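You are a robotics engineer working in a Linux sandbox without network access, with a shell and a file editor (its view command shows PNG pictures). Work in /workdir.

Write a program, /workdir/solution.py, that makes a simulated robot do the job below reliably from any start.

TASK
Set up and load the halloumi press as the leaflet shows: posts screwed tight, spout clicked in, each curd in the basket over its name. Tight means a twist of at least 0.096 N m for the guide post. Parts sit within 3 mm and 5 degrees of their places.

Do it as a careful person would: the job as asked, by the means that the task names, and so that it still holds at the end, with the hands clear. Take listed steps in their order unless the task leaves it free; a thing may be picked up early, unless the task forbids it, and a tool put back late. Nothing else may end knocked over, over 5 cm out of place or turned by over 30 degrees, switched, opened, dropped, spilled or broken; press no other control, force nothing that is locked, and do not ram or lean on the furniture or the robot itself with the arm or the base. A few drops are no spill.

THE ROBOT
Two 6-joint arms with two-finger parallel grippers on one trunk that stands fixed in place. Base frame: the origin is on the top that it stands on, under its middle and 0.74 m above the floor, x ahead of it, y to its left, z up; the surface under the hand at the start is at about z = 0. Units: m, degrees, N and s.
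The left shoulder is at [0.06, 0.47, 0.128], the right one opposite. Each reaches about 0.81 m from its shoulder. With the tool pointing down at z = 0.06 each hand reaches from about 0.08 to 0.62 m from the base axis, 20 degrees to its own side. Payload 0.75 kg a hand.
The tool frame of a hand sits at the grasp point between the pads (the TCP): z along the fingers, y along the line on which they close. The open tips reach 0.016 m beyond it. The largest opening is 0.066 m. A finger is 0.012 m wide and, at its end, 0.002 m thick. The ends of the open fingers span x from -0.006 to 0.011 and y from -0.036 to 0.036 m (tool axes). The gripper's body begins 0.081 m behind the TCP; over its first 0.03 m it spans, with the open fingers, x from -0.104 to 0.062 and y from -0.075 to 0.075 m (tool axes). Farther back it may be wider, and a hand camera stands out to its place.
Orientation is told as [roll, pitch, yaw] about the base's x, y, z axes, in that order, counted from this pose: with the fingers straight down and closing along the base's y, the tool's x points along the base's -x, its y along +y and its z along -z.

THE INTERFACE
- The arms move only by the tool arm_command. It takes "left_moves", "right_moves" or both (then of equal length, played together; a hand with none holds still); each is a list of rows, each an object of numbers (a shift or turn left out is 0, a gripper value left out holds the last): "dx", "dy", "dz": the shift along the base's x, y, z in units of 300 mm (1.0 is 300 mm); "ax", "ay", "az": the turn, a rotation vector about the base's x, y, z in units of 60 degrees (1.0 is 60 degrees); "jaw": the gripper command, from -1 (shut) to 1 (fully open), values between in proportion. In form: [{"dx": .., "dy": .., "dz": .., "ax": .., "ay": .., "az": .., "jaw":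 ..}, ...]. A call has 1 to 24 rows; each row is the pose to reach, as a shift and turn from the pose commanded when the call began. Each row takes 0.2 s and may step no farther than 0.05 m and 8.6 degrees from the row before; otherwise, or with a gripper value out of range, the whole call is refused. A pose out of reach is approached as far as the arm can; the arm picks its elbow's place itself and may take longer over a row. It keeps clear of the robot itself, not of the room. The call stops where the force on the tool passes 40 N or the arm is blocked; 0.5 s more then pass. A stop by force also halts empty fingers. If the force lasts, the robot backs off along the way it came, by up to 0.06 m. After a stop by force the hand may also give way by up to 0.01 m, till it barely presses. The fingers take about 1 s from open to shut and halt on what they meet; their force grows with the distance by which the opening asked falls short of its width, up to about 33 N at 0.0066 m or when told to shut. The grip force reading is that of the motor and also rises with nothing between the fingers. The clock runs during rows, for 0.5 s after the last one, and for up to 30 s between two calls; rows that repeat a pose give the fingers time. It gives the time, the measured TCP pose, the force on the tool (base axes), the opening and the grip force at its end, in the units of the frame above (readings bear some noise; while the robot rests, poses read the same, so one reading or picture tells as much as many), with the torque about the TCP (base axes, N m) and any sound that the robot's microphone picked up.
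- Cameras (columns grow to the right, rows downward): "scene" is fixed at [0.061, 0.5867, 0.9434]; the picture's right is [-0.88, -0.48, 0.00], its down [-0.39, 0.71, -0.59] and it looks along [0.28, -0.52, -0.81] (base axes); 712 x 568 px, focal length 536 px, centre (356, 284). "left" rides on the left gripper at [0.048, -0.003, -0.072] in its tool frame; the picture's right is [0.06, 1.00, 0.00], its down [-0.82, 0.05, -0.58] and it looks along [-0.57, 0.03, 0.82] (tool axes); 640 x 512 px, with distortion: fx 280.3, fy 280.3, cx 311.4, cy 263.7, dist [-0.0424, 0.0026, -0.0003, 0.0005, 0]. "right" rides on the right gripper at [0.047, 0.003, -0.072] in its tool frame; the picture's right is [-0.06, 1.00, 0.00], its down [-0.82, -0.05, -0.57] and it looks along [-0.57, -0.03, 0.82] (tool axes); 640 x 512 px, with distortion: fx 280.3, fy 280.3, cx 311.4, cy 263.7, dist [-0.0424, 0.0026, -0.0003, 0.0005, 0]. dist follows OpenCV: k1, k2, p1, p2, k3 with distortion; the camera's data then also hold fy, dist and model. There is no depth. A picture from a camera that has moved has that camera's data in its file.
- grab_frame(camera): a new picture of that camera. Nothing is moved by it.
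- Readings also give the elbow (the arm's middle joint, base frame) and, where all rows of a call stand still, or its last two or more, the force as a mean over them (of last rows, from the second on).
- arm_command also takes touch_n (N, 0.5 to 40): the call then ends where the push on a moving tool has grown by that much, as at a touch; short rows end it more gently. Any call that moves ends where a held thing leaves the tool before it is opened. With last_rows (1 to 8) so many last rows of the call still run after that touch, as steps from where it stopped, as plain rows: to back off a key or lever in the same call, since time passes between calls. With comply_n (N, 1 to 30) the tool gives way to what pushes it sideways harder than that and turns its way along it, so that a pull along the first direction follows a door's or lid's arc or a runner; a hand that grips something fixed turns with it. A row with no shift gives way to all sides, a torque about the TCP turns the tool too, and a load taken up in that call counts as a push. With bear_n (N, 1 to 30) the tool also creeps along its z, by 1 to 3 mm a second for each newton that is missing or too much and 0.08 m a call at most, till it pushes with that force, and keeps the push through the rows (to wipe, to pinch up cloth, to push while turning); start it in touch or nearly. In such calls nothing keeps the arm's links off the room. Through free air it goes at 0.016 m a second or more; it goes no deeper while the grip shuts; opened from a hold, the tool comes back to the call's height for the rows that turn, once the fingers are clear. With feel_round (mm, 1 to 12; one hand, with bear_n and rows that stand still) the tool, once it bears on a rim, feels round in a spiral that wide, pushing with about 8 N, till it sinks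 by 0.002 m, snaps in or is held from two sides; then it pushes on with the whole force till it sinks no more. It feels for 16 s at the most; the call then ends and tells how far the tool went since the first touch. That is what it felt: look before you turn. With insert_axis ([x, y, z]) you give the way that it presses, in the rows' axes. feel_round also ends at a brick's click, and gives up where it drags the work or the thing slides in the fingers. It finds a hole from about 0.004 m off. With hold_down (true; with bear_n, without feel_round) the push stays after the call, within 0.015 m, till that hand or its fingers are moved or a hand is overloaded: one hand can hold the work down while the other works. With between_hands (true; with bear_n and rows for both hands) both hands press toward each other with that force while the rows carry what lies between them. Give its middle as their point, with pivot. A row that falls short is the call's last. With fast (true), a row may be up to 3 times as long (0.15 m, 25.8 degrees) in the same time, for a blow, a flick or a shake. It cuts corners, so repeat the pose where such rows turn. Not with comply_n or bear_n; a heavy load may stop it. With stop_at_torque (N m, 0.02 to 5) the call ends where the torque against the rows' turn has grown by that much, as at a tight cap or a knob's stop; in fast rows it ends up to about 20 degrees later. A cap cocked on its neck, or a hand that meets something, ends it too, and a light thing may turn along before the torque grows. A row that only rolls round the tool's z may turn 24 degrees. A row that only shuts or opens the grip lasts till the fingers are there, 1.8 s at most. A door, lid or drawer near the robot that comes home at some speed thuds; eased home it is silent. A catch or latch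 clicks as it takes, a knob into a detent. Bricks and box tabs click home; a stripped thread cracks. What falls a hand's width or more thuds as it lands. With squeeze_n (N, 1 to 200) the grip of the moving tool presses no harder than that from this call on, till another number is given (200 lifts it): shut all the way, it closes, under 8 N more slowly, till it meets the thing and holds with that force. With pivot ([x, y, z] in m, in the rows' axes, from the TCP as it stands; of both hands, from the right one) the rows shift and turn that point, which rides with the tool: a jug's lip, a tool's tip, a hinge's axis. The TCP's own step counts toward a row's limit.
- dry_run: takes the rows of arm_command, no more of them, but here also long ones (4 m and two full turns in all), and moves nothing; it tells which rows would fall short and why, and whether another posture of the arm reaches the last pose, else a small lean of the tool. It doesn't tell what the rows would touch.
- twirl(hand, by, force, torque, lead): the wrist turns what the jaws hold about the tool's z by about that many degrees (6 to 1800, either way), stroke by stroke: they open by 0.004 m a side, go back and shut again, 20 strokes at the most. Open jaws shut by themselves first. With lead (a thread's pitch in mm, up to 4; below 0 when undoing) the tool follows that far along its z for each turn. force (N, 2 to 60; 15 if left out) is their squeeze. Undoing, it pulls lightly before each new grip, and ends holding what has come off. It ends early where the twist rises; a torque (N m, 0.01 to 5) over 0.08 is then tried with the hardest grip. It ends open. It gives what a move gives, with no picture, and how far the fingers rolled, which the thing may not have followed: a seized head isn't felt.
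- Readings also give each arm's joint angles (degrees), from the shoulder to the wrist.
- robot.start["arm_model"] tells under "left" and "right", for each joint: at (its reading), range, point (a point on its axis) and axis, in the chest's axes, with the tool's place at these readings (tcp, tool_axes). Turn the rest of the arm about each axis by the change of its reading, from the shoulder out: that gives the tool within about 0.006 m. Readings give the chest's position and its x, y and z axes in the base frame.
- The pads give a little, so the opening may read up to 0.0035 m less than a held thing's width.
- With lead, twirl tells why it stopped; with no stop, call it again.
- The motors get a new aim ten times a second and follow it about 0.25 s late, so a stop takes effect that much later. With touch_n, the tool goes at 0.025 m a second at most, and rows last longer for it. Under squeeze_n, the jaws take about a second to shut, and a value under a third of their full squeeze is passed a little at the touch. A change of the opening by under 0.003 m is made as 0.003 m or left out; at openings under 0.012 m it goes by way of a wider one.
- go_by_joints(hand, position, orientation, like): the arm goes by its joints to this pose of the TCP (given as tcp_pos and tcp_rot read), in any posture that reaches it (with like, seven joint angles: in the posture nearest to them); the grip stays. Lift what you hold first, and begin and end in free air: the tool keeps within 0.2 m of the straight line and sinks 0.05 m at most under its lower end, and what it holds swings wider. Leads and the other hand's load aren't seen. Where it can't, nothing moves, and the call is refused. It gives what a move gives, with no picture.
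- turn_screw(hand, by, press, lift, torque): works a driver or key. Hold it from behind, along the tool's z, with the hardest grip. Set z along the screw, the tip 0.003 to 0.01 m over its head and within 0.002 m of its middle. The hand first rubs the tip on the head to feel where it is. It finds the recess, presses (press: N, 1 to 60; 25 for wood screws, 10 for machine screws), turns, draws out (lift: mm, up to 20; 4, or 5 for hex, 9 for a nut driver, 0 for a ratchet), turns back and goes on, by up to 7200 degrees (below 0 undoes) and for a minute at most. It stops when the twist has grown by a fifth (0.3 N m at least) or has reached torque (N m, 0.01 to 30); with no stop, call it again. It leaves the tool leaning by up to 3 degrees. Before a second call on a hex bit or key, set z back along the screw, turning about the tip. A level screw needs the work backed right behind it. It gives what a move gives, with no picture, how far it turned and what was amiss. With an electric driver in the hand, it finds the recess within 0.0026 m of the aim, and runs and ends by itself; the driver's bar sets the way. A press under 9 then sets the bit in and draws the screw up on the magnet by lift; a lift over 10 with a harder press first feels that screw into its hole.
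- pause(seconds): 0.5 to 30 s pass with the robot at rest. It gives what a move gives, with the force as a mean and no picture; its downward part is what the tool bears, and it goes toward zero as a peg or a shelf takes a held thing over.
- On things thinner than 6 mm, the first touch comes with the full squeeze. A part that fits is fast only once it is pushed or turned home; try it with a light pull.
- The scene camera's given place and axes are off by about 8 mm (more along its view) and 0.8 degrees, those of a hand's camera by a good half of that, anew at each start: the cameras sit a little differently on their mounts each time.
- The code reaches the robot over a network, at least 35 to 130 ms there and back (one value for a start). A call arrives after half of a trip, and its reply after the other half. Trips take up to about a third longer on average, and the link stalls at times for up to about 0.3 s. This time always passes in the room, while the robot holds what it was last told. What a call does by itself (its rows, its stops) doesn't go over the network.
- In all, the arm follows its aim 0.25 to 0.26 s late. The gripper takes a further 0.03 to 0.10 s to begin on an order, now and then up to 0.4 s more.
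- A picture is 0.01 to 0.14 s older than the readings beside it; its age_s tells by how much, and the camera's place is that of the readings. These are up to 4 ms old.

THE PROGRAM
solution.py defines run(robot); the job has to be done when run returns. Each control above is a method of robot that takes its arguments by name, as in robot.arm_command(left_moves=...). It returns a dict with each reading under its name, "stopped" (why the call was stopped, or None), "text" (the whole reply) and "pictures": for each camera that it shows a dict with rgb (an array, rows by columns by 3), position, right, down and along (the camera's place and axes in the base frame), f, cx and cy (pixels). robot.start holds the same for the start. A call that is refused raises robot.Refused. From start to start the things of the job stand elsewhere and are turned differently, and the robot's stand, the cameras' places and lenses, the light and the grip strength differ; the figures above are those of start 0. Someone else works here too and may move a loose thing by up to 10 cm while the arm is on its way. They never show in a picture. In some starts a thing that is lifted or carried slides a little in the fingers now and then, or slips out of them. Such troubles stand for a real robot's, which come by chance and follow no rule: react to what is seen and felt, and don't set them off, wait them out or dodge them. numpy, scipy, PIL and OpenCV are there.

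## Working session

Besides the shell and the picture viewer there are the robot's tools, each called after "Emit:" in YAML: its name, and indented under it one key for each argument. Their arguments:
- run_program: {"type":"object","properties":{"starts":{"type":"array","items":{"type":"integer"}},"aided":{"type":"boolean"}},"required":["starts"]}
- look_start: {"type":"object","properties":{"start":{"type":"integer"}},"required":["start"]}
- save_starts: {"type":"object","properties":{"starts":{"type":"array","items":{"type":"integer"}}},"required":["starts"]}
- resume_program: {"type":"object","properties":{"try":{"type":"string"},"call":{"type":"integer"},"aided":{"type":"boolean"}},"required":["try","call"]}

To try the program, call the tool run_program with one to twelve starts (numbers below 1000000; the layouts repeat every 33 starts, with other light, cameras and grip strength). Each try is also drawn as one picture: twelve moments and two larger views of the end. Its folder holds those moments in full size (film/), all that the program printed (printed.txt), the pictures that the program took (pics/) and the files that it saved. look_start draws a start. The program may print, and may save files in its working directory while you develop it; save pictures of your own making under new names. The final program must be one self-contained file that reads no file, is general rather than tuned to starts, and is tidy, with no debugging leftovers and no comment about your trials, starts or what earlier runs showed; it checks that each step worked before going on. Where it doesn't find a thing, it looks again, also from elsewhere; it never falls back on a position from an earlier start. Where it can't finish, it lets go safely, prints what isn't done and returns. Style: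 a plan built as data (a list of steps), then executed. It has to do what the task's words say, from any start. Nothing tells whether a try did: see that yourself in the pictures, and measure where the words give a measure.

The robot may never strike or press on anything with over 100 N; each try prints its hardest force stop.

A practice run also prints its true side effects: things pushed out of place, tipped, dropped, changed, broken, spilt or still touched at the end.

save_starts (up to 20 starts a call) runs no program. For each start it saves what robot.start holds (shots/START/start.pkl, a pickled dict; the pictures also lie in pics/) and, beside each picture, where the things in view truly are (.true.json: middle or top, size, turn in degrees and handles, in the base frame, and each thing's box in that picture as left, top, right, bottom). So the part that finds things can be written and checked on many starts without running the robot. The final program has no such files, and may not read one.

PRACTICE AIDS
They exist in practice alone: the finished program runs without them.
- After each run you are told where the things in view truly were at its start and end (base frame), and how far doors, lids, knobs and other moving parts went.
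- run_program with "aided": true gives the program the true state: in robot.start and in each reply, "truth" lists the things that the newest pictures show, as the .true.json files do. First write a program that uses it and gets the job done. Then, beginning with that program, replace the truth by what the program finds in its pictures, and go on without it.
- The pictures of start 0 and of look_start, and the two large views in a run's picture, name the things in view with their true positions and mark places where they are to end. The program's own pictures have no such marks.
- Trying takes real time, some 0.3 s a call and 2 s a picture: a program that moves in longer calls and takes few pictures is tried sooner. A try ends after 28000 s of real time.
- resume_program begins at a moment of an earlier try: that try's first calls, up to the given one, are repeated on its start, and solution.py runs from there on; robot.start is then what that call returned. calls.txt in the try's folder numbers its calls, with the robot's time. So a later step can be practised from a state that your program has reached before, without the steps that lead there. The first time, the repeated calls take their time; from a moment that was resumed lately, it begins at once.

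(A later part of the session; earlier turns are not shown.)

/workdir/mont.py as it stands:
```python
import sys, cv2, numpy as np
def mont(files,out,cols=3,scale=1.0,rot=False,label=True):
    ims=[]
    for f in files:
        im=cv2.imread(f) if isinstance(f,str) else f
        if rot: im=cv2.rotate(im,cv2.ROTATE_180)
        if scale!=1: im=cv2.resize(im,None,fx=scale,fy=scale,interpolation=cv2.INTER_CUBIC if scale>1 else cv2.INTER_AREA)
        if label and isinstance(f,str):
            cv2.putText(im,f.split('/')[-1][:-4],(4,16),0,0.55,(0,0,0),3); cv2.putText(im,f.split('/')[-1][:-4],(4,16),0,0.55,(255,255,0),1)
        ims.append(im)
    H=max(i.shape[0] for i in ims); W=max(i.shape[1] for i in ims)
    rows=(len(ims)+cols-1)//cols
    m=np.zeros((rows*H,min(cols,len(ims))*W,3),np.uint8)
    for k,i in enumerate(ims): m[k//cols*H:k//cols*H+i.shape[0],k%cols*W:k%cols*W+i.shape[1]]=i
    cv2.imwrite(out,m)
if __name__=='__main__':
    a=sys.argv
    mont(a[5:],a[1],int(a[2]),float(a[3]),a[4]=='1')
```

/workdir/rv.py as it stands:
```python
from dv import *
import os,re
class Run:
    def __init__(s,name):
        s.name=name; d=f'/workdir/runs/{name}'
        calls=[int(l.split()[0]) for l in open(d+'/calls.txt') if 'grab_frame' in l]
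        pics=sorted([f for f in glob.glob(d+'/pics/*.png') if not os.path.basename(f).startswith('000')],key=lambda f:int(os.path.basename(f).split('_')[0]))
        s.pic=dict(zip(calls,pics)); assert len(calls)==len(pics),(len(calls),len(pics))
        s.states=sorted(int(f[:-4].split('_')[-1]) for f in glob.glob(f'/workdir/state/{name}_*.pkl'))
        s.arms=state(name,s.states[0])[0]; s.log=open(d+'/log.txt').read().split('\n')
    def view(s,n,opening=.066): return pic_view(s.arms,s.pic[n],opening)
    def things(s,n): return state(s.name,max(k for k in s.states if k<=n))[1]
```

```bash
cd /workdir && sed -n 1,140p runs/028_start3/log.txt | cut -c1-200
```

```text
[57] calibrated 0.17
[65] {99: 'plain', 33: 'mint', -33: 'plain', -99: 'chilli'} [('plain', False), ('mint', False), ('chilli', False), ('plain', False)]
[65] === STEP 0 post friction [0.33, 0.2, 0.07, 0.01, 0.1, 0.02] [0.3, 0.24, 0.17, 0.09, 0.18, 0.04]
[65] SAVED 
[65] post  [ 481.2 -440.2   11.9] right tilt 34/60 pinch [ 0.  0. 45.] cost 7.3 -> [472.7  59.2  86. ] final
[70]     sight post found 0.96 moved [-0.   0.9  0.8 -0.   0.  -0.3]
[70]       merit 1.11
[72]     settle [-1.7 -1.5 -0.3] -> [-0.   0.2 -1.   0.5 -0.3 -0.1] in 1
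[73]     sight post found 0.93 moved [ 0.4  0.4  0.6 -0.   0.   0.1]
[73]       merit 1.07
[74]     settle [-0.1 -0.9  0.7] -> [-0.1 -0.9  0.7 -0.1 -0.   0. ] in 0
[75]     grip w 17.0 f 33.5 F [ 1.8  0.2 -0.4] M [-0.05, -0.14, 0.0]
[77]     fit_in_hand post found 0.95 moved [-0.2  0.7  0.3 -0.2  0.7  0.4]
[82]     fit_in_hand post found 0.93 moved [ 0.5 -0.4 -0.1  0.1 -0.3  0.1]
[82]     aim board found 0.56 moved [-0.  -0.  -0.3  0.   0.  -0.1]
[87]     settle [  0.    2.  -11.8] -> [-0.3 -0.4 -0.6 -0.1  0.2 -0.2] in 5
[92]     lower to 0: 3.9 lateral [ 0.2 -0.9 -0.1 -0.3  0.9  0.3  0.8 -0.   0.5 -0. ] z [-0.1 -3.5 -1.3 -4.  -5.9] rot [-0.1  0.3  0.8] w 17.0 f 32.6 F [-4.7 -7.2 -0.3] M [0.07, -0.03, -0.06]
[103]     sight post found 0.91 moved [ 1.7  1.2  0.4 -0.   0.  -0. ]
[103]       merit 1.00
[105]     settle [ 20.9   7.4 -51. ] -> [-0.   0.4 -1.   0.1 -0.5 -0. ] in 2
[106]     sight post found 0.90 moved [-0.1  0.3 -0.4  0.   0.   0. ]
[106]       merit 0.82
[107]     stroke Mz 0.08 w 38.1 off [-1.   1.4  1.1]
[108]     sight post found 0.78 moved [ 0.2 -1.  -0.1 -0.   0.   0. ]
[108]       merit 0.68
[109]     stroke Mz 0.10 w 38.1 off [-0.  -1.7  0.8]
[110]     sight post found 0.69 moved [-0.1 -0.9 -0.  -0.   0.  -0. ]
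[110]       merit 0.60
[111]     stroke Mz 0.09 w 38.1 off [ 2.2 -0.9 -0.7]
[112]     sight post found 0.69 moved [-0.8 -1.   0.3  0.   0.   0. ]
[112]       merit 0.57
[115]     sight post found 0.90 moved [ 1.   2.8 -0.2  0.   0.  -0. ]
[115]       merit 0.86
[116]     settle [ 1.2 -0.6 -1.7] -> [ 0.   0.  -0.9 -0.2  0.2  0.1] in 1
[117]     grip w 16.6 f 33.2 F [ 4.9 -8.5  3. ] M [0.18, 0.07, 0.04]
[118]     stroke Mz 0.12 w 16.6 off [ 0.   0.8 -0.2]
[119]     stroke Mz 0.11 w 16.6 off [ 0.6  1.1 -0.2]
[120]     stroke Mz 0.13 w 16.6 off [1.5 1.  0.3]
[124]     sight post found 0.90 moved [-0.1  0.2 -0.1  0.   0.   0. ]
[124]       merit 0.84
[125]     settle [-0.2  0.6 -1.6] -> [-0.4  0.4  0.1 -0.7  0.  -0. ] in 1
[126]     grip w 17.0 f 32.9 F [-4.1  5.   0.7] M [0.06, -0.08, -0.12]
[127]     stroke Mz 0.10 w 17.0 off [ 0.1  0.8 -2.4]
[128]     stroke Mz 0.13 w 17.0 off [ 0.7  1.1 -2.1]
[129]     stroke Mz 0.13 w 17.0 off [ 1.   0.7 -2. ]
[133]     sight post found 0.88 moved [-0.  -0.4 -0.7  0.   0.   0. ]
[133]       merit 0.81
[134]     settle [-1.9  0.3 -2.5] -> [ 0.8 -0.1 -0.1 -0.2 -0.6 -0.1] in 1
[135]     grip w 17.0 f 33.0 F [-2.8  4.7  0.2] M [0.0, -0.03, -0.04]
[136]     stroke Mz 0.15 w 17.0 off [ 0.7  0.2 -0.4]
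[137]     stroke Mz 0.09 w 17.0 off [ 0.5 -0.7 -0.1]
[138]     stroke Mz 0.17 w 17.0 off [ 0.2 -0.8  0. ]
[142]     sight post found 0.89 moved [ 0.8  0.2 -0.2  0.   0.   0. ]
[142]       merit 0.85
[142]     settle [ 0.  -0.2 -0.8] -> [ 0.  -0.2 -0.8  0.  -0.  -0. ] in 0
[143]     grip w 16.6 f 33.1 F [-2.8  3.7 -0.4] M [0.03, -0.04, -0.04]
[144]     stroke Mz 0.13 w 16.6 off [ 0.2  0.7 -0.8]
[145]     stroke Mz 0.09 w 16.6 off [ 0.8  0.8 -0.6]
[146]     stroke Mz 0.16 w 16.6 off [ 1.4  0.4 -0.5]
[150]     sight post found 0.88 moved [ 0.1  0.1 -0.3  0.   0.   0. ]
[150]       merit 0.79
[150]     settle [-0.1  0.1 -0.8] -> [-0.1  0.1 -0.8 -0.2  0.  -0. ] in 0
[151]     grip w 17.0 f 33.3 F [ 2.5 -4.7  0.7] M [0.17, -0.05, 0.06]
[152]     stroke Mz 0.16 w 17.0 off [ 0.1  0.7 -0.9]
[153]     stroke Mz 0.10 w 17.0 off [ 0.7  0.8 -0.7]
[154]     stroke Mz 0.13 w 17.0 off [ 1.5  0.5 -0.6]
[158]     sight post found 0.89 moved [-0.2 -0.2 -0.5  0.   0.   0. ]
[158]       merit 0.84
[159]     settle [ 0.   0.9 -2.5] -> [-0.1 -0.5  0.7 -0.3  0.2 -0.3] in 1
[160]     grip w 17.0 f 33.1 F [ 6.7 -8.9  1.1] M [0.17, -0.01, -0.01]
[161]     stroke Mz 0.16 w 17.0 off [0.3 0.9 2.2]
[162]     stroke Mz 0.12 w 17.0 off [0.7 0.5 2.4]
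[163]     stroke Mz 0.13 w 17.0 off [1.3 0.3 2.5]
[167]     sight post found 0.91 moved [ 0.2 -0.  -0.4  0.   0.   0. ]
[167]       merit 0.89
[169]     settle [-0.3 -1.  -4.4] -> [ 0.3  0.2  0.  -0.1 -0.5 -0.2] in 2
[170]     grip w 16.6 f 33.2 F [ 5.7 -7.2  2.5] M [0.06, 0.18, 0.03]
[171]     stroke Mz 0.13 w 16.6 off [0.6 0.4 0.7]
[172]     stroke Mz 0.12 w 16.6 off [0.7 0.6 0.7]
[173]     stroke Mz 0.14 w 16.6 off [ 1.1 -0.   1. ]
[177]     sight post found 0.88 moved [-0.2  0.2 -0.7 -0.   0.  -0. ]
[177]       merit 0.81
[178]     settle [ 0.4 -1.1  1. ] -> [-0.1  0.6 -0.2  0.4 -0.1  0.1] in 1
[179]     grip w 17.0 f 32.9 F [ 5.8 -8.4  2. ] M [0.08, 0.14, 0.06]
[180]     stroke Mz 0.12 w 17.0 off [0.5 0.5 1.6]
[181]     stroke Mz 0.10 w 17.0 off [0.7 0.3 1.6]
[182]     stroke Mz 0.14 w 17.0 off [ 1.  -0.3  1.9]
[186]     sight post found 0.87 moved [ 0.2 -0.2 -0.3  0.   0.  -0. ]
[186]       merit 0.80
[192]     settle [1.1 0.2 1.1] -> [ 0.  -0.   0.6 -0.2 -0.1 -0.2] in 6
[193]     grip w 17.0 f 32.8 F [ 2.7 -4.   0.3] M [0.15, -0.07, -0.02]
[194]     stroke Mz 0.15 w 17.0 off [0.4 0.3 0.8]
[195]     stroke Mz 0.09 w 17.0 off [0.9 0.  0.6]
[196]     stroke Mz 0.30 w 16.6 off [ 0.9 -0.1  0.8]
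[200]     sight post found 0.91 moved [ 0.1  0.4 -0.5  0.   0.   0. ]
[200]       merit 0.86
[203]     settle [-0.9 -0.5 -0.6] -> [ 0.2  0.4  0.   0.2 -0.4 -0.1] in 3
[204]     grip w 16.6 f 32.9 F [ 3.1 -5.1  1. ] M [0.29, 0.23, 0.07]
[205]     stroke Mz 0.18 w 16.6 off [-0.6  1.1  0.4]
[206]     stroke Mz 0.26 w 17.0 off [1.  0.3 0.2]
[209]   -- locate_board
[221]     locate_board board found 0.77 moved [-2.  -2.3 -0.2  0.   0.2  0.2]
[221]     locate_board board found 0.76 moved [ 0.5 -0.1 -0.1  0.   0.2  0. ]
[231]     check board found 0.88 moved [ 1.2  0.  -0.4 -0.1  0.1 -0. ]
[231]     check board found 0.90 moved [ 0.1  0.5 -0.1 -0.1  0.1 -0. ]
[231]     check board found 0.89 moved [ 0.5  0.1 -0.8 -0.  -0.  -0.1]
[231]     check post found 0.92 moved [ 0.1  0.1 -0.3 -0.1  0.  -0. ]
[231]       merit 0.96
[231]     PLACE post [ 0.1  0.1 -0.3 -0.1  0.  -0. ] board [468.6 -98.5] -1.50
[231] === STEP 1 post friction [0.31, 0.26, 0.03, 0.05, 0.03, 0.15] [0.3, 0.22, 0.04, 0.05, 0.23, 0.12]
[231] SAVED 
[231] post  [ 657.8 -363.1   11.5] right tilt 14/14 pinch [ 0. -0. 45.] cost 12.6 -> [195.9  39.1  16.4] 
[235]     sight post found 0.97 moved [ 0.2 -0.3  1.3  0.  -0.   0. ]
[235]       merit 1.07
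[237]     settle [0.2 0.7 1. ] -> [-0.4  0.5  0.3  0.1 -0.   0.1] in 1
[238]     sight post found 1.00 moved [-0.1 -0.2  0.1 -0.   0.  -0.1]
[238]       merit 1.05
[240]     settle [ 0.3 -0.7 -2.3] -> [0.3 0.4 0.8 0.1 0.1 0.1] in 1
[241]     grip w 16.6 f 33.5 F [-2.4 -0.2  0.5] M [-0.07, -0.02, -0.05]
[243]     fit_in_hand post found 0.99 moved [-0.5  0.1  0.9  0.  -0.2  0.1]
[250]     fit_in_hand post found 0.94 moved [ 0.   0.7 -0.2 -0.  -0.3  0.1]
[254]     settle [  0.   -0.7 -12. ] -> [ 0.  -0.1  0.5 -0.2 -0.1 -0.1] in 4
[257]     lower to 0: 3.5 lateral [-0.2 -0.7  0.2 -0.5 -0.2 -0.9] z [-1.9 -4.2 -5.5] rot [-0.   0.1  0.1] w 16.6 f 33.3 F [0.7 2.2 3.3] M [-0.17, -0.09, -0.22]
[260] post  [240.2  -4.1  15.7] right tilt 46/48 pinch [ 0.  0. 45.] cost 6.9 -> [ 464.5 -255.4   86. ] final
[264]     sight post found 0.97 moved [ 0.1 -1.6 -0.3  0.   0.   0.5]
[264]       merit 1.03
[266]     settle [-0.3  1.6  0. ] -> [ 0.3  0.7  0.4 -0.2 -0.3  0.1] in 1
[267]     sight post found 0.99 moved [ 0.2 -0.4 -0.1  0.   0.  -0.1]
[267]       merit 1.05
[270]     settle [ 0.7  0.  -2.3] -> [ 0.6 -0.2 -0.8 -0.  -0.2 -0.2] in 2
[271]     grip w 17.0 f 33.6 F [-3.5 -4.9  0.9] M [0.09, -0.03, -0.06]
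[273]     fit_in_hand post found 0.94 moved [ 0.5  0.6  0.8 -0.2 -0.2 -0.2]
[278]     fit_in_hand post found 0.91 moved [-0.5  0.  -0.5  0.1 -0.1  0.2]
[278]     aim board found 0.83 moved [-1.6  1.6  0.   0.   0.  -0.1]
[280]     settle [-1.2  0.1 -8.7] -> [-0.3  0.  -0.9  0.2 -0.  -0.2] in 2
[285]     lower to 0: 3.8 lateral [ 0.8  0.2 -0.1 -0.5 -0.1 -0.3 -0.4 -0.1 -0.5  0. ] z [-0.5 -0.  -1.1 -3.8 -5.8] rot [0.5 0.5 0.3] w 17.0 f 32.7 F [-2.5 -2.3  1.6] M [0.05, 0.15, 0.0]
[292]     sight post found 0.82 moved [ 0.6 -1.5 -0.6  0.  -0.   0. ]
[292]       merit 0.87
[294]     settle [  1.9  -1.8 -59. ] -> [-0.1 -0.  -0.6 -0.1  0.2 -0.1] in 2
[295]     sight post found 0.83 moved [-0.4 -0.  -0.1  0.   0.   0. ]
```

```bash
cd /workdir && for k in post cup spout basket curd follower beam weight; do grep -h "PLACE $k" runs/028_start*/log.txt | sed 's/.*PLACE//; s/board.*//' | paste -sd' ' | fold -w 200; done; echo; grep -h 'settle' runs/028_start{1,2,3,5,21}/log.txt | grep 'in [5-9]' | cut -c1-120 | tail -50
```

```text
 post [-0.2 -0.2 -0.5  0.3 -0.2  0. ]   post [-0.6 -0.  -0.1 -0.1 -0.4 -0. ]   post [-0.1 -0.2 -0.2  0.2 -0.1 -0. ]   post [-0.9 -0.3 -0.2  0.2 -0.5 -0. ]   post [ 0.2 -0.1 -0.1  0.   0.1  0. ]   post
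 [-0.  -0.3 -0.6  0.3  0.2  0. ]   post [-0.4  1.2  0.5 -0.1 -0.4 -0. ]   post [-1.1  0.1  0.6 -0.1 -0.4 -0. ]   post [ 0.1  0.1 -0.3 -0.1  0.  -0. ]   post [ 0.  -0.2  0.3  0.   0.3 -0. ]   post [-0.
5  0.  -0.1  0.1 -0.4 -0. ]   post [-1.1 -0.3  0.1  0.  -0.3 -0. ] 
 cup [ 0.1  0.8 -0.1 -0.2  0.  -0. ]   cup [-0.  -0.2  0.1  0.7  0.1  0. ]   cup [-0.9 -0.7  2.2 -0.3 -0.4 -0. ]   cup [ 1.5 -0.2  3.8 -0.7 -6.   0. ]   cup [-0.2 -0.3  0.1  0.2 -0.1 -0. ]   cup [ 0.7
  0.8 -0.3 -0.2 -0.1 -0. ]   cup [-0.5  0.2  0.5 -0.  -0.1 -0. ]   cup [-0.5 -0.4 -0.1  1.1 -0.  -0. ] 
 spout [ 0.3  0.  -1.9  0.4 -0.4 -0.5]   spout [ 0.4 -0.  -1.6  0.2 -0.   0.1]   spout [ 0.1  0.3 -2.   0.3 -0.2 -0.5]   spout [ 0.6 -0.5 -1.6  0.4 -0.4 -1.2]   spout [ 0.2  0.1 -1.   0.2 -0.5  0.1]  
 spout [ 0.3  0.  -2.   0.1 -0.2  0.2] 
 basket [-0.4 -1.5 -0.4  0.1  0.1 -0. ]   basket [ 0.2 -0.8 -0.5  0.1  0.  -0. ]   basket [-0.2  0.5 -0.6  0.1 -0.   0. ]   basket [ 0.8 -1.2 -0.5  0.1  0.2  0. ]   basket [ 0.4 -0.9 -0.7  0.1 -0.   0
. ]   basket [ 0.1 -0.5 -0.5  0.1  0.2 -0. ]   basket [-0.  -0.1 -0.7 -0.1  0.2  0. ]   basket [ 0.5 -0.9 -0.6  0.1 -0.1 -0. ]   basket [ 0.4 -1.3 -0.4 -0.   0.1  0. ]   basket [ 0.7 -1.5 -1.2 -0.1  0
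.2 -0. ]   basket [ 0.5 -1.5 -1.  -0.   0.3  0. ]   basket [ 1.2 -0.4 -1.5  0.2  0.2  0. ]   basket [ 0.8 -0.2 -1.1 -0.2 -0.  -0. ]   basket [ 0.3 -0.2 -1.   0.   0.1 -0. ]   basket [-1.1  0.5 -0.4 -0
.1 -0.1 -0. ]   basket [ 0.3 -0.9 -0.3 -0.2  0.   0. ]   basket [-0.4  0.1 -0.9  0.2 -0.  -0. ]   basket [ 0.4 -0.7 -0.8  0.1  0.1  0. ]   basket [ 0.5  0.  -0.6 -0.1  0.1 -0. ]   basket [ 0.2 -0.3 -0
.6  0.1  0.  -0. ]   basket [-0.  -0.6 -0.9  0.1 -0.  -0. ]   basket [-0.4 -0.  -0.4  0.  -0.2  0. ]   basket [ 0.1  0.  -0.4 -0.  -0.   0. ]   basket [ 0.6 -0.8 -0.1 -0.1  0.3  0. ] 
 curd [-0.5 -0.3  0.5 -0.2 -0.1 -0. ]   curd [-0.2 -0.8  0.3 -0.1 -0.   0. ]   curd [ 0.8  1.2  0.6 -0.2 -0.1 -0. ]   curd [ 0.1  0.6  0.1 -0.   0.   0. ]   curd [-0.1 -1.1 -0.1 -0.  -0.  -0. ]   curd
 [ 0.7  0.7 -0.  -0.1 -0.2 -0. ]   curd [ 1.5 -0.6 -0.2  2.6  0.  -0. ]   curd [ 0.2  0.1 -0.3  0.4  0.3  0. ]   curd [ 0.9 -0.2  0.8 -0.1 -0.  -0. ]   curd [ 0.2  2.1  1.1 -2.7  2.5 -0. ]   curd [-0.
3 -1.7  0.6 -0.  -0.1  0. ]   curd [-0.   0.4  1.5  0.2  0.1  0. ]   curd [-0.4 -0.5  2.1  2.9 -0.2  0. ]   curd [-1.  -1.5  0.   0.1 -0.1  0. ]   curd [ 0.7 -0.2  0.2  0.   0.1  0. ]   curd [ 0.1 -0.
2  0.5  0.2  0.   0. ]   curd [ 0.5 -0.6  0.4  0.   0.4 -0. ]   curd [-0.5 -0.4  0.8  0.  -0.2  0. ]   curd [-0.1 -0.4  0.5 -0.1  0.1  0. ]   curd [ 1.4  1.1  0.8  0.1 -0.2  0. ]   curd [ 1.6  0.4  0.
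6  0.4 -0.2  0. ] 
 follower [ 1.6 -0.2  0.   0.  -0.3 -0. ]   follower [-0.6  0.5 -0.1  0.1 -0.3 -0. ]   follower [-1.1 -0.1  0.1  0.1 -0.2 -0. ]   follower [-1.8  1.6  0.4 -0.1 -0.2 -0. ]   follower [-1.2  1.1  0.4 -0
.  -0.2  0. ]   follower [ 0.1  1.  -1.2  0.1  0.1  0. ]   follower [-1.   1.2 -1.1  0.1  0.1 -0. ]   follower [-0.9  1.2 -0.8 -0.  -0.  -0. ]   follower [-1.7  2.2 -0.7 -0.2 -2.3  0. ]   follower [ 1
.   0.6 -0.7  0.  -0.1  0. ]   follower [-0.6  0.2  0.6  0.1 -0.  -0. ]   follower [-0.9  0.6  0.3  0.1 -0.  -0. ]   follower [-0.9  0.6  1.5 -0.2  0.   0. ]   follower [-2.2  0.8  0.3 -0.1 -0.4  0. ]
   follower [-1.2  0.   0.5  0.4  0.1 -0. ]   follower [-1.1  0.4 -0.2  0.1  0.2 -0. ]   follower [-2.3  2.  -0.2  0.1 -0.1  0. ]   follower [-1.2 -0.6  0.1 -0.1  0.1 -0. ]   follower [ 0.2  2.  -0.2 
 0.   0.1 -0. ]   follower [ 0.2  1.8  0.  -0.1 -0.1  0. ]   follower [-0.5 -0.4 -1.   0.2  0.2  0. ]   follower [-0.4 -0.2  0.2 -0.  -0.1  0. ]   follower [-1.4  1.5  0.1  0.  -0.1 -0. ]   follower [
-1.2  1.4 -0.   0.1 -0.2 -0. ]   follower [-1.3 -1.6  0.4 -0.  -0.  -0. ]   follower [-1.  -1.5  0.2  0.  -0.2  0. ]   follower [-0.6  1.9  0.2 -0.1 -0.2  0. ]   follower [-0.6  1.8  0.5 -0.1 -0.2 -0.
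 ] 
 beam [-1.3 -0.1 -1.2  0.1 -0.6 -0.1]   beam [-0.  -1.3 -1.3  0.3 -0.4 -0.1]   beam [-0.1  1.3 -0.4 -0.5 -0.4 -0.2]   beam [ 0.2  1.  -0.5 -0.  -0.   0.3]   beam [-1.8  0.4  0.  -0.2 -0.8 -0.2] 
 weight [-0.2 -0.4 -0.7  0.1 -0.1  0. ]   weight [-0.5  0.5 -1.3  0.1 -0.1 -0. ]   weight [ 0.2 -0.3 -1.2  0.2 -0.2  0. ]   weight [-0.8 -1.5 -2.1  0.1  0.1 -0. ]   weight [-4.2  0.2 -3.6 -1.   0.1  0
. ]   weight [ 0.   0.  -0.9  0.   0.  -0. ]   weight [-2.3 -0.6 -0.9 -0.1 -0.2  0. ]   weight [-0.3  1.1 -0.1 -0.   0.1 -0. ]   weight [ 0.4 -0.6  0.2 -0.1  0.1 -0. ]   weight [-0.2  0.8  0.1 -0.1 -0
.2  0. ]   weight [ 0.8  0.1  0.3 -0.  -0.2 -0. ] 

[1343]     settle [ -0.9  -1.  -12.5] -> [-0.   0.1  1.2 -0.1  0.1  0.1] in 5
[1395]     settle [  0.4  -1.3 -13.7] -> [ 0.4 -0.1 -0.9 -0.4 -0.2 -0.1] in 7
[1443]     settle [ 0.1  0.7 -9.8] -> [-1.  -0.8  0.4 -0.3  0.3  0.1] in 7
[87]     settle [  0.    2.  -11.8] -> [-0.3 -0.4 -0.6 -0.1  0.2 -0.2] in 5
[192]     settle [1.1 0.2 1.1] -> [ 0.  -0.   0.6 -0.2 -0.1 -0.2] in 6
[518]     settle [  0.4  -2.6 -10.3] -> [ 0.1 -0.3 -0.6 -0.  -0.1 -0.1] in 6
[600]     settle [ 0.9  2.6 -9.8] -> [0.4 0.5 1.7 0.6 0.2 0.5] in 7
[713]     settle [ -1.5   0.5 -11.6] -> [ 0.2  0.6  2.9  0.   0.2 -0. ] in 7
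[894]     settle [  3.9   0.1 -10.5] -> [-0.1 -0.4  0.4  0.1  0.  -0.2] in 6
[940]     settle [  0.3   1.2 -10.7] -> [ 0.4 -0.6 -0.5  0.3  0.4 -0.3] in 7
[1026]     settle [ 2.2  0.3 -9.6] -> [ 1.1 -1.   0.5 -0.4 -0.2  0. ] in 7
[1081]     settle [ 0.3  0.5 -9. ] -> [-0.1 -0.8 -0.7 -0.8 -0.4  0. ] in 7
[1147]     settle [  1.8  -1.1 -11.7] -> [-0.2  0.5 -4.3 -0.2  0.1 -0.1] in 7
[1195]     settle [  0.4   2.4 -11.3] -> [-0.  -0.   0.   0.4 -0.2 -0. ] in 5
[130]     settle [ 1.6  0.5 -2.8] -> [ 0.7 -0.7  1.3 -0.1  0.1  0.1] in 7
[215]     settle [-0.3 -1.  -0.4] -> [ 0.8 -0.1  0.2  0.3 -0.  -0.1] in 7
[432]     settle [ -2.    2.6 -10.5] -> [-0.2 -1.1 -0.4 -0.1  0.2 -0. ] in 7
[512]     settle [-0.9  0.   1.1] -> [-0.  -0.4 -0.  -0.4  0.4 -0.1] in 5
[601]     settle [-1.  -1.5 -9.4] -> [-0.   0.2 -0.1 -0.   0.2 -0.2] in 7
[675]     settle [ 0.2 -0.6 -9.8] -> [ 0.2 -0.  -0.3  0.   0.   0. ] in 5
[769]     settle [-1.9  0.1 -9.7] -> [-0.1  0.1  0.1 -0.2  0.2  0.1] in 6
[815]     settle [ -6.   -0.7 -10.3] -> [-0.8 -0.4  0.1  0.1  0.4  0.1] in 7
[867]     settle [-1.6  0.9 -9.1] -> [ 0.3  0.2 -0.9  0.2  0.   0.1] in 6
[925]     settle [-0.7  1.6 -9.7] -> [-0.2  0.1  1.2 -0.2  0.  -0. ] in 7
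[1035]     settle [0.2 0.7 0.5] -> [ 0.4  0.1 -0.   0.2 -0.3 -0.1] in 7
[1097]     settle [  2.    1.1 -11.6] -> [ 1.1 -0.8  1.5 -0.6 -0.3  0.2] in 7
[1208]     settle [-1.   3.2 -8.5] -> [ 0.4  0.1 -0.6  0.  -0.1  0. ] in 5
[87]     settle [-7.3 -1.6 -5.1] -> [ 0.3 -0.5  0.4 -0.4  0.3 -0.7] in 7
[97]     settle [  9.7   7.4 -12.4] -> [ 0.4 -0.1  0.5 -0.1  0.  -0.3] in 5
[120]     settle [-0.1  5.1 -8. ] -> [-0.5  0.3 -0.2  0.3 -0.3  0.4] in 6
[189]     settle [ 2.6  1.1 -8.5] -> [-0.7 -0.1 -0.8 -0.1 -0.2  0.3] in 7
[205]     settle [ -0.1   1.6 -13.2] -> [ 0.1 -0.1  0.2  0.1 -0.2 -0. ] in 5
[259]     settle [ -0.2   0.6 -12.6] -> [-0.1 -0.2  0.5  0.   0.2 -0.2] in 6
[366]     settle [ 0.3 -1.3 -1.3] -> [ 0.2  0.2 -0.  -0.1 -0.3 -0.2] in 5
[435]     settle [ -5.1   1.7 -53.7] -> [ 0.2  0.3 -0.3  0.3  0.5 -0.1] in 5
[710]     settle [ 1.6  1.5 -9. ] -> [-0.   0.6  0.6  0.1  0.  -0. ] in 7
[742]     settle [ 2.8  3.1 -9.3] -> [ 0.6 -0.3 -0.2  0.1 -0.   0.2] in 7
[768]     settle [-0.9 -1.2  0.7] -> [ 0.4  0.1 -0.8  0.1 -0.2  0. ] in 7
[865]     settle [ -0.7  -0.8 -10.7] -> [ 0.5  0.3  0.  -0.1 -0.1  0.2] in 6
[953]     settle [ -1.2  -0.7 -11. ] -> [ 0.2  0.3 -0.8  0.2 -0.2 -0.1] in 6
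[991]     settle [-0.6 -0.5  0.5] -> [ 0.2  0.2  0.1  0.5 -0.5  0.5] in 6
[1025]     settle [-2.8  1.5 -6.4] -> [ 5.9 -4.6  5.8  0.6 -0.8 -0.8] in 7
[1120]     settle [ -1.3  -1.6 -11.6] -> [ 0.7  0.6  0.8 -0.3  0.2  0. ] in 7
[1169]     settle [ -3.1   4.6 -13.1] -> [-0.3 -0.3 -0.7 -0.1  0.3  0.1] in 6
[1229]     settle [ 0.5  0.3 -7.9] -> [-0.8 -1.  -0.9 -0.2  0.   0. ] in 7
[1271]     settle [  1.4   1.3 -10.5] -> [ 0.6  0.7  1.1  0.5 -0.4 -0. ] in 7
[1322]     settle [-1.3  0.3 -6. ] -> [ 0.3 -0.3 -0.2  0.3 -0.6 -0. ] in 6
[1452]     settle [-0.7 -0.3 -9.8] -> [ 0.5 -0.  -0.1  0.  -0.1 -0.2] in 5
[1461]     settle [  0.4  -0.6 -10.8] -> [-0.1  0.  -0.  -0.1 -0.1  0.1] in 5
[1590]     settle [ -0.5  -2.1 -11.6] -> [-0.1  0.3 -0.8  0.   0.1  0.3] in 7
```

```bash
cd /workdir && grep -n -B14 -A14 '5.9 -4.6  5.8' runs/028_start*/log.txt | cut -c1-230; head -c 1500 runs/028_start3/calls.txt; grep -n -B16 -A3 'PLACE cup \[-0.9 -0.7  2.2\|PLACE cup \[ 1.5' runs/028_start*/log.txt | cut -c1-250
```

```text
runs/028_start21/log.txt-506-[981]     settle [ 0.3  2.8 -9. ] -> [-0.1 -0.1 -0.5  0.3 -0.3  0.2] in 3
runs/028_start21/log.txt-507-[985]     lower to 0: 0.3 lateral [-0.1 -0.4 -0.1 -0.5  0.2 -0.9 -0.6 -0.5] z [-3.2  0.4 -2.  -2.3] rot [ 0.  -0.1  0.3] w 54.8 f 9.8 F [-0.4 -1.6 -0.3] M [-0.04, 0.02, -0.12]
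runs/028_start21/log.txt-508-[991]     settle [-0.6 -0.5  0.5] -> [ 0.2  0.2  0.1  0.5 -0.5  0.5] in 6
runs/028_start21/log.txt-509-[993] TROUBLE step 7 the right arm has no straight way there
runs/028_start21/log.txt-510-[993]   -- free_hands
runs/028_start21/log.txt-511-[993]   -- locate_board
runs/028_start21/log.txt-512-[1008]     locate_board board found 0.64 moved [ 0.5 -0.6  0.8 -0.   0.   0. ]
runs/028_start21/log.txt-513-[1008]     locate_board board found 0.64 moved [ 0.1  0.   0.6 -0.   0.  -0. ]
runs/028_start21/log.txt-514-[1008] basket  [ 491.3 -135.   106. ] right tilt 24/24 pinch [ 0. -0. 32.] cost 11.6 -> [ 491.8 -136.5   86. ] final
runs/028_start21/log.txt-515-[1011]     sight basket found 0.95 moved [-1.2  1.1 -1.4 -0.  -0.   0. ]
runs/028_start21/log.txt-516-[1011]       merit 1.02
runs/028_start21/log.txt-517-[1016]     settle [0.6 0.7 2. ] -> [ 0.  -0.1 -0.9 -0.4  0.2 -0.2] in 4
runs/028_start21/log.txt-518-[1017]     sight basket found 0.98 moved [ 0.   0.1  0.1 -0.  -0.   0. ]
runs/028_start21/log.txt-519-[1017]       merit 0.97
runs/028_start21/log.txt:520:[1025]     settle [-2.8  1.5 -6.4] -> [ 5.9 -4.6  5.8  0.6 -0.8 -0.8] in 7
runs/028_start21/log.txt-521-[1026]     grip w 53.9 f 9.0 F [1.9 1.8 1. ] M [-0.01, -0.08, -0.14]
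runs/028_start21/log.txt-522-[1028]     fit_in_hand basket found 0.98 moved [-0.   0.   0.1  0.   0.  -0. ]
runs/028_start21/log.txt-523-[1033]     fit_in_hand basket found 0.99 moved [-0.2 -0.1 -0.3 -0.   0.1 -0. ]
runs/028_start21/log.txt-524-[1033]     aim board found 0.75 moved [-1.7  2.5  0.1  0.   0.  -0.2]
runs/028_start21/log.txt-525-[1035]     settle [  0.9   1.  -11.2] -> [-0.1 -0.1  0.7  0.1  0.2 -0.2] in 2
runs/028_start21/log.txt-526-[1038]     lower to 0: 0.7 lateral [-1.2 -0.9  0.1 -0.7 -0.5  0.2] z [ 1.  -1.4 -0.7] rot [0.7 0.4 0. ] w 53.6 f 10.0 F [1.7 0.7 0.3] M [-0.14, -0.05, -0.02]
runs/028_start21/log.txt-527-[1038]     settle [-0.5  0.2  0.5] -> [-0.5  0.2  0.5  0.7  0.4  0. ] in 0
runs/028_start21/log.txt-528-[1052]     check board found 0.70 moved [-0.4  1.3  0.5  0.   0.  -0. ]
runs/028_start21/log.txt-529-[1052]     check board found 0.82 moved [ 0.   0.   0.4  0.   0.  -0. ]
runs/028_start21/log.txt-530-[1052]     check board found 0.71 moved [-1.1  0.1  1.1 -0.  -0.  -0.1]
runs/028_start21/log.txt-531-[1052]     check basket found 0.93 moved [ 0.2 -0.9 -0.3 -0.2  0.   0. ]
runs/028_start21/log.txt-532-[1052]       merit 1.07
runs/028_start21/log.txt-533-[1052]     PLACE basket [ 0.3 -0.9 -0.3 -0.2  0.   0. ] board [498.6 -36.3] -4.19
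runs/028_start21/log.txt-534-[1052] === STEP 8 curd friction [0.31, 0.25, 0.28, 0.0, 0.16, 0.03] [0.26, 0.35, 0.33, 0.09, 0.2, 0.11]
1 3.8 s arm_command
2 7.6 s arm_command
3 11.4 s arm_command
4 14.4 s arm_command
5 14.5 s grab_frame
6 18.4 s arm_command
7 18.4 s grab_frame
8 21.9 s arm_command
9 21.9 s grab_frame
10 25.8 s arm_command
11 25.9 s grab_frame
12 29.5 s arm_command
13 33.3 s arm_command
14 33.4 s grab_frame
15 37.6 s arm_command
16 37.7 s grab_frame
17 40.8 s arm_command
18 40.9 s grab_frame
19 44.9 s arm_command
20 45.0 s grab_frame
21 48.4 s arm_command
22 48.5 s grab_frame
23 52.1 s arm_command
24 52.2 s grab_frame
25 56.6 s arm_command
26 56.7 s grab_frame
27 60.6 s arm_command
28 60.6 s grab_frame
29 64.5 s arm_command
30 68.3 s arm_command
31 71.3 s arm_command
32 71.4 s grab_frame
33 75.2 s arm_command
34 75.3 s grab_frame
35 78.7 s arm_command
36 78.8 s grab_frame
37 82.6 s arm_command
38 82.7 s grab_frame
39 86.3 s arm_command
40 90.0 s arm_command
41 90.1 s grab_frame
42 94.3 s arm_command
43 94.4 s grab_frame
44 97.4 s arm_command
45 97.5 s grab_frame
46 101.5 s arm_command
47 101.6 s grab_frame
48 105.1 s arm_command
49 105.2 s grab_frame
50 108.8 s arm_command
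51 108.9 s grab_frame
52 113.3 s arm_command
53 113.4 s grab_frame
54 117.2 s arm_command
55 117.3 s grab_frame
56 121.1 s arm_command
57 124.9 s arm_command
58 159.4 s arm_command
59 163.8 s arm_command
60 163.9 s grab_frame
61 168.5 s arm_command
62 172.9 s arm_command
63 176.8 s arm_command
64 180.4 s arm_command
65 180.4 s grab_frame
66 184.9 s arm_command
67 188.7 s arm_command
68 192.5 s arm_command
69 194.1 s arm_comruns/028_start2/log.txt-267-[457]     settle [ 0.4  0.8 -2.4] -> [-0.3  0.9 -0.5  0.   0.3 -0.1] in 1
runs/028_start2/log.txt-268-[458]     grip w 50.3 f 9.3 F [-0.1  0.2  0.1] M [0.07, 0.04, 0.01]
runs/028_start2/log.txt-269-[460]     fit_in_hand cup found 0.98 moved [-0.3  0.3  0.1 -0.   0.2  0. ]
runs/028_start2/log.txt-270-[466]     fit_in_hand cup found 0.98 moved [-1.8  0.6  0.8 -0.  -3.   0.1]
runs/028_start2/log.txt-271-[466]     aim board found 0.79 moved [-0.2 -0.7 -3.1  0.   0.  -0.1]
runs/028_start2/log.txt-272-[471]     settle [  3.2  -1.9 -11.6] -> [-0.3  0.1  0.3  0.1  0.3 -0.2] in 5
runs/028_start2/log.txt-273-[475]     lower to 0: 3.2 lateral [-0.1  0.3  0.1 -0.4  0.2  0.   0.1  0.1] z [-1.8 -2.3 -3.6 -5.2] rot [-0.2  0.2 -0.3] w 50.3 f 9.7 F [ 0.8 -2.2  2.8] M [0.2, 0.01, 0.04]
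runs/028_start2/log.txt-274-[477]     fit_in_hand cup found 0.93 moved [-1.2  0.3 -0.3 -0.1 -1.8 -0. ]
runs/028_start2/log.txt-275-[477]     aim board found 0.66 moved [-0.  -0.8 -1.5 -0.   0.1 -0.1]
runs/028_start2/log.txt-276-[484]     settle [ 2.9  0.8 -9.6] -> [ 0.5 -0.6  1.4 -0.  -0.3 -0.1] in 7
runs/028_start2/log.txt-277-[490]     lower to 0: -1.3 lateral [-0.  -0.6  0.1 -0.9 -1.1  0.5 -0.6  0.6 -0.4  0.3 -0.2  0. ] z [-1.1 -1.9 -2.3 -4.  -4.9 -4.7] rot [-0.5 -0.2 -0.1] w 49.8 f 8.0 F [-0.7  1.6  1. ] M [0.06, 0.12, -0.08]
runs/028_start2/log.txt-278-[504]     check board found 0.57 moved [ 0.1 -0.3 -2.2  0.   0.  -0.2]
runs/028_start2/log.txt-279-[504]     check board found 0.74 moved [-0.  -0.3 -2.3  0.   0.   0. ]
runs/028_start2/log.txt-280-[504]     check board found 0.70 moved [ 0.1  1.3 -0.4  0.   0.  -0.2]
runs/028_start2/log.txt-281-[504]     check cup found 0.78 moved [-0.8 -0.8  2.2 -0.3 -0.5 -0. ]
runs/028_start2/log.txt-282-[504]       merit 0.90
runs/028_start2/log.txt:283:[504]     PLACE cup [-0.9 -0.7  2.2 -0.3 -0.4 -0. ] board [451.8  16.8] 4.55
runs/028_start2/log.txt-284-[504] TROUBLE step 2 the cup doesn't sit in its place
runs/028_start2/log.txt-285-[504]   -- free_hands
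runs/028_start2/log.txt-286-[504]   -- locate_board
runs/028_start2/log.txt-287-[520]     locate_board board found 0.70 moved [ 0.3  0.5 -1.6  0.1  0.1  0.1]
runs/028_start2/log.txt-288-[520]     locate_board board found 0.70 moved [ 0.2 -0.2 -1.6  0.1  0.1  0. ]
runs/028_start2/log.txt-289-[535]     check board found 0.69 moved [-1.  -0.3 -1.3  0.1  0.1 -0.2]
runs/028_start2/log.txt-290-[535]     check board found 0.83 moved [ 1.2 -0.6 -2.3  0.   0.  -0. ]
runs/028_start2/log.txt-291-[535]     check board found 0.70 moved [-0.   0.2 -1.5  0.1  0.  -0. ]
runs/028_start2/log.txt-292-[535]     check cup found 0.86 moved [ 1.5 -0.   3.8 -0.2 -6.   0. ]
runs/028_start2/log.txt-293-[535]       merit 0.99
runs/028_start2/log.txt:294:[535]     PLACE cup [ 1.5 -0.2  3.8 -0.7 -6.   0. ] board [450.8  17.1] 4.53
runs/028_start2/log.txt-295-[535] TROUBLE step 2 the cup doesn't sit in its place
runs/028_start2/log.txt-296-[535]   -- free_hands
runs/028_start2/log.txt-297-[535]   -- locate_board
```

```bash
cd /workdir && for s in 0 1 2 3 5 21; do echo start $s; grep -h 'aim board' runs/028_start$s/log.txt | sed 's/.*found//; s/moved//' | tr -d '[]' | awk '{printf "%s(%s,%s,%s) ", $1,$2,$3,$4}' | fold -w 220; echo; done; ls runs/028_start2/ov | sed -n '1,400p' | grep -E '^0(46|47|50|53)'
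```

```text
start 0
0.90(-0.7,-0.9,0.6) 0.61(-0.5,-0.1,-0.6) 0.91(-0.3,-0.6,-0.8) 0.79(0.4,-0.2,-0.6) 0.80(0.3,-0.4,-0.4) 0.78(0.4,1.,0.8) 0.75(0.5,0.3,0.1) 0.81(0.6,0.1,-0.) 
start 1
0.90(-0.4,-0.2,-0.7) 0.85(-0.2,1.7,-0.9) 0.83(-0.1,1.8,-1.1) 0.82(-0.,1.7,-0.8) 0.74(-0.5,0.3,-0.2) 0.78(-0.5,0.5,-0.) 0.80(0.2,-0.9,-0.4) 0.79(0.6,1.1,-0.4) 0.76(1.1,0.2,-0.4) 0.70(0.7,0.6,0.1) 0.84(-0.4,-0.2,0.1) 0.77(
0.3,0.9,-0.1) 0.77(0.5,0.,-0.4) 0.77(-0.3,0.9,-0.7) 0.79(0.2,-0.4,0.) 0.73(0.9,0.3,-0.4) 0.72(0.7,-0.1,0.5) 0.80(0.3,0.7,-0.4) 0.80(0.1,1.1,-0.7) 0.79(0.3,0.4,-0.6) 0.75(0.5,0.4,0.2) 0.70(0.2,1.4,0.1) 
start 2
0.62(-0.6,1.1,-0.3) 0.62(-0.8,1.3,-0.5) 0.76(-0.5,1.1,-0.) 0.84(-0.8,1.8,2.8) 0.89(-0.5,-0.7,-2.2) 0.79(-0.2,-0.7,-3.1) 0.66(-0.,-0.8,-1.5) 0.69(0.2,-0.8,-2.1) 0.73(0.6,0.3,-2.4) 0.77(0.9,-0.7,-2.2) 0.78(1.,0.3,-2.7) 0.7
0(1.4,-0.4,-2.4) 0.75(1.9,-1.,-3.) 0.84(0.1,0.3,-1.3) 0.72(0.5,0.2,-1.1) 0.82(-0.5,0.,-0.5) 0.78(-0.2,1.5,-1.9) 0.80(-0.7,0.5,-2.) 0.68(0.5,0.5,-1.9) 0.79(1.3,-0.2,-2.) 0.75(0.,0.2,-2.2) 0.77(-0.1,-0.5,-0.8) 0.68(0.8,0.1
,-2.3) 0.83(0.3,0.5,-1.6) 0.68(-0.3,0.2,0.5) 0.76(-0.,-0.1,0.5) 0.54(-0.1,-0.1,5.4) 
start 3
0.56(-0.,-0.,-0.3) 0.83(-1.6,1.6,0.) 0.87(-0.2,-1.2,-0.1) 0.73(0.3,0.4,0.2) 0.79(-0.9,-0.3,-0.) 0.76(-1.2,0.4,-0.6) 0.83(0.6,0.5,0.5) 0.81(-0.2,0.5,-0.4) 0.84(-1.3,0.4,0.1) 0.82(-0.6,0.5,-0.2) 0.87(-0.6,1.,-0.5) 0.92(-0.
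5,-0.4,-0.8) 0.88(2.4,0.7,-0.) 0.86(0.7,0.5,0.1) 0.74(-0.8,0.7,0.2) 0.88(1.3,0.2,0.1) 0.72(0.4,0.6,-0.4) 0.93(0.1,-0.4,0.5) 0.82(0.,0.4,-0.1) 0.80(-0.2,-1.,0.1) 
start 5
0.70(-0.7,-1.,3.) 0.77(0.7,-0.2,0.8) 0.88(-1.2,-0.2,0.6) 0.92(-0.8,-0.1,0.7) 0.79(0.4,0.1,0.) 0.70(0.4,0.5,0.8) 0.82(-0.6,0.1,0.3) 0.75(0.5,-0.5,1.8) 0.87(0.1,0.6,1.5) 0.84(-0.1,0.1,0.6) 0.88(-0.4,1.,0.6) 0.86(-0.4,0.3,-
0.) 0.84(-0.5,0.4,0.5) 0.81(0.,0.7,0.5) 0.83(0.,0.8,0.5) 0.76(0.5,0.6,0.5) 0.83(0.7,1.,0.4) 0.89(-1.,0.9,0.7) 0.72(0.8,0.1,1.2) 
start 21
0.74(-5.2,-2.5,2.4) 0.63(4.2,3.3,-1.9) 0.60(3.5,2.7,-1.4) 0.56(4.9,1.3,-1.1) 0.60(4.,3.2,-1.6) 0.86(-3.4,-1.6,1.6) 0.61(4.7,2.8,-2.5) 0.52(1.6,1.4,-1.) 0.59(3.6,2.4,-2.1) 0.55(-0.4,0.5,1.) 0.76(-0.3,0.2,-0.3) 0.52(-0.6,0
.3,-0.2) 0.73(-0.7,0.5,-0.4) 0.80(1.1,2.8,0.1) 0.72(-1.1,1.4,0.3) 0.74(1.2,1.6,1.) 0.75(1.2,1.8,1.2) 0.64(1.7,-0.6,-0.6) 0.75(-0.2,0.4,1.) 0.81(-0.3,0.1,1.7) 0.70(-0.4,1.6,1.4) 0.75(-1.7,2.5,0.1) 0.69(-1.,0.3,-0.5) 0.65(
-0.1,3.,-1.8) 0.61(-1.,0.9,0.5) 0.69(-0.7,1.1,0.1) 0.79(-0.9,-0.,0.1) 0.73(1.,-0.9,-0.9) 0.72(-0.4,0.8,0.1) 0.64(-0.6,-0.,0.4) 0.63(-0.3,0.2,0.4) 0.65(-0.8,2.1,0.9) 0.79(1.1,1.,0.3) 0.70(0.2,0.3,0.2) 0.77(-0.8,1.2,1.) 
0460_cup_fit_in_hand.jpg
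0466_board_aim.jpg
0466_cup_fit_in_hand.jpg
0477_board_aim.jpg
0477_cup_fit_in_hand.jpg
0504_board_check_0.jpg
0504_board_check_1.jpg
0504_board_checkl.jpg
0504_board_checkr.jpg
0504_cup_check_0.jpg
0504_cup_check_1.jpg
0535_board_check_0.jpg
0535_board_check_1.jpg
0535_board_checkl.jpg
0535_board_checkr.jpg
0535_cup_check_0.jpg
0535_cup_check_1.jpg
```

```bash
cd /workdir && d=runs/028_start2/ov && python3 mont.py v/m.png 3 0.9 0 $d/0504_cup_check_0.jpg $d/0504_cup_check_1.jpg $d/0504_board_check_0.jpg $d/0535_cup_check_0.jpg $d/0535_cup_check_1.jpg $d/0535_board_check_1.jpg
```

```text
(no output)
```

View /workdir/v/m.png

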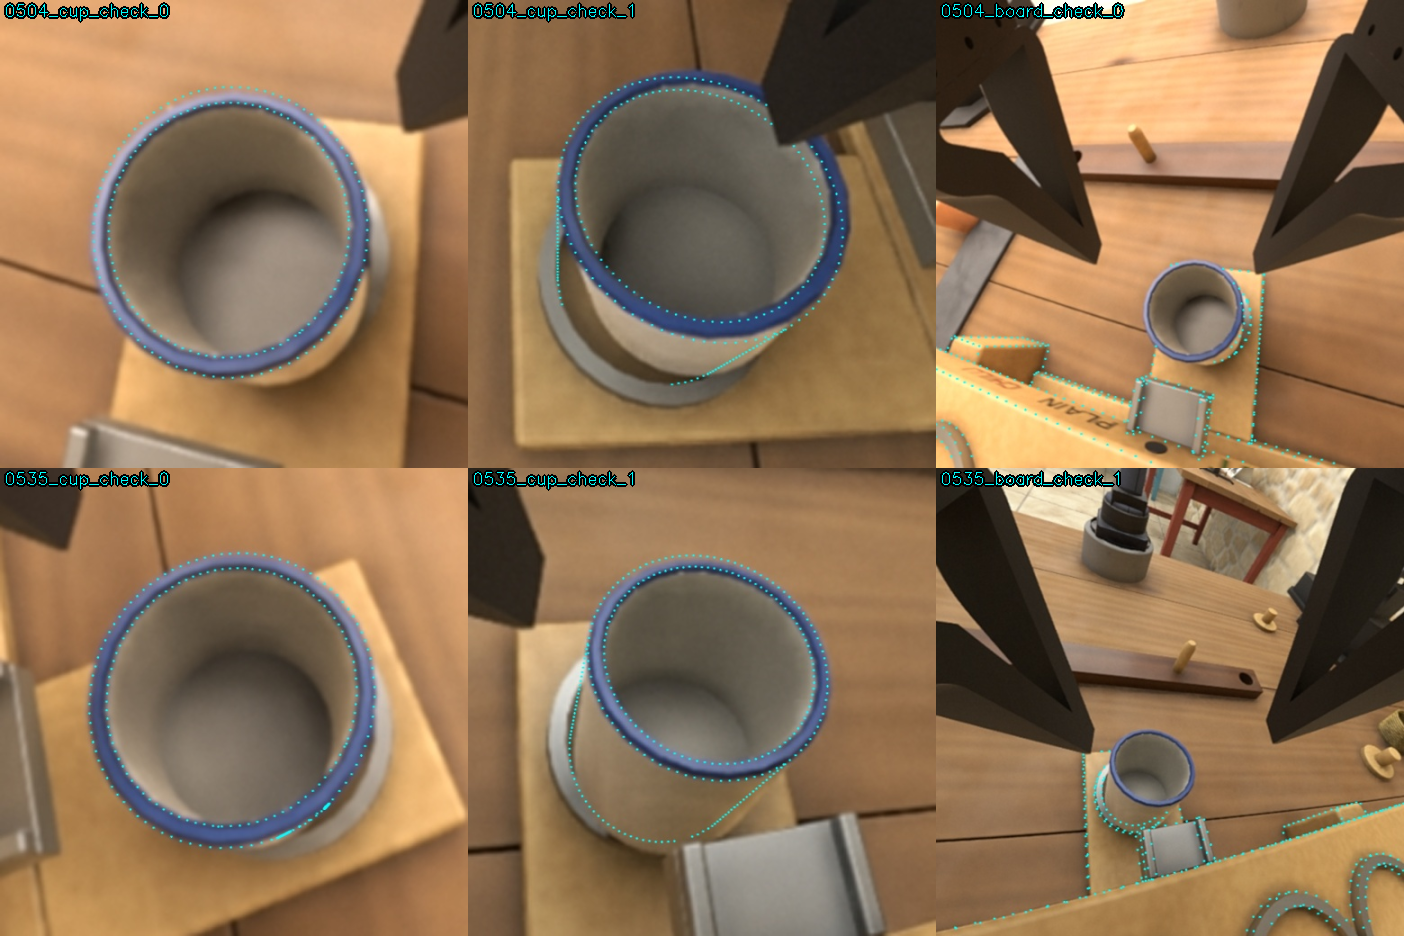

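```bash
cd /workdir && d=runs/028_start2/ov && python3 mont.py v/m.png 3 0.9 0 $d/0460_cup_fit_in_hand.jpg $d/0466_cup_fit_in_hand.jpg $d/0477_cup_fit_in_hand.jpg; sed -n 258,272p runs/028_start2/log.txt | cut -c1-200; python3 - <<'E'
from rv import *
R=Run('028_start2'); print([k for k in R.pic if 440<k<540])
E
```

```text
[445]     PLACE post [-0.  -0.3 -0.6  0.3  0.2  0. ] board [451.6  17.6] 4.78
[445] === STEP 2 cup friction [0.24, 0.31, 0.29, 0.09, 0.02, 0.04] [0.18, 0.33, 0.31, 0.03, 0.21, 0.1]
[445] SAVED 
[445] cup  [94.5 39.4 23. ] left tilt 8/8 pinch [ 0.  0. 41.] cost 4.2 -> [347.    8.8   8.7] final
[451]     sight cup found 1.00 moved [ 0.4 -1.2 -0.6  0.  -0.   0. ]
[451]       merit 1.21
[454]     settle [-0.6  1.2 -0.6] -> [-0.5  0.4 -0.3 -0.1  0.2 -0.3] in 2
[455]     sight cup found 0.99 moved [-0.  -0.  -0.4  0.  -0.   0. ]
[455]       merit 1.25
[457]     settle [ 0.4  0.8 -2.4] -> [-0.3  0.9 -0.5  0.   0.3 -0.1] in 1
[458]     grip w 50.3 f 9.3 F [-0.1  0.2  0.1] M [0.07, 0.04, 0.01]
[460]     fit_in_hand cup found 0.98 moved [-0.3  0.3  0.1 -0.   0.2  0. ]
[466]     fit_in_hand cup found 0.98 moved [-1.8  0.6  0.8 -0.  -3.   0.1]
[466]     aim board found 0.79 moved [-0.2 -0.7 -3.1  0.   0.  -0.1]
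[471]     settle [  3.2  -1.9 -11.6] -> [-0.3  0.1  0.3  0.1  0.3 -0.2] in 5
[445, 451, 455, 460, 466, 477, 495, 504, 512, 520, 527, 535]
```

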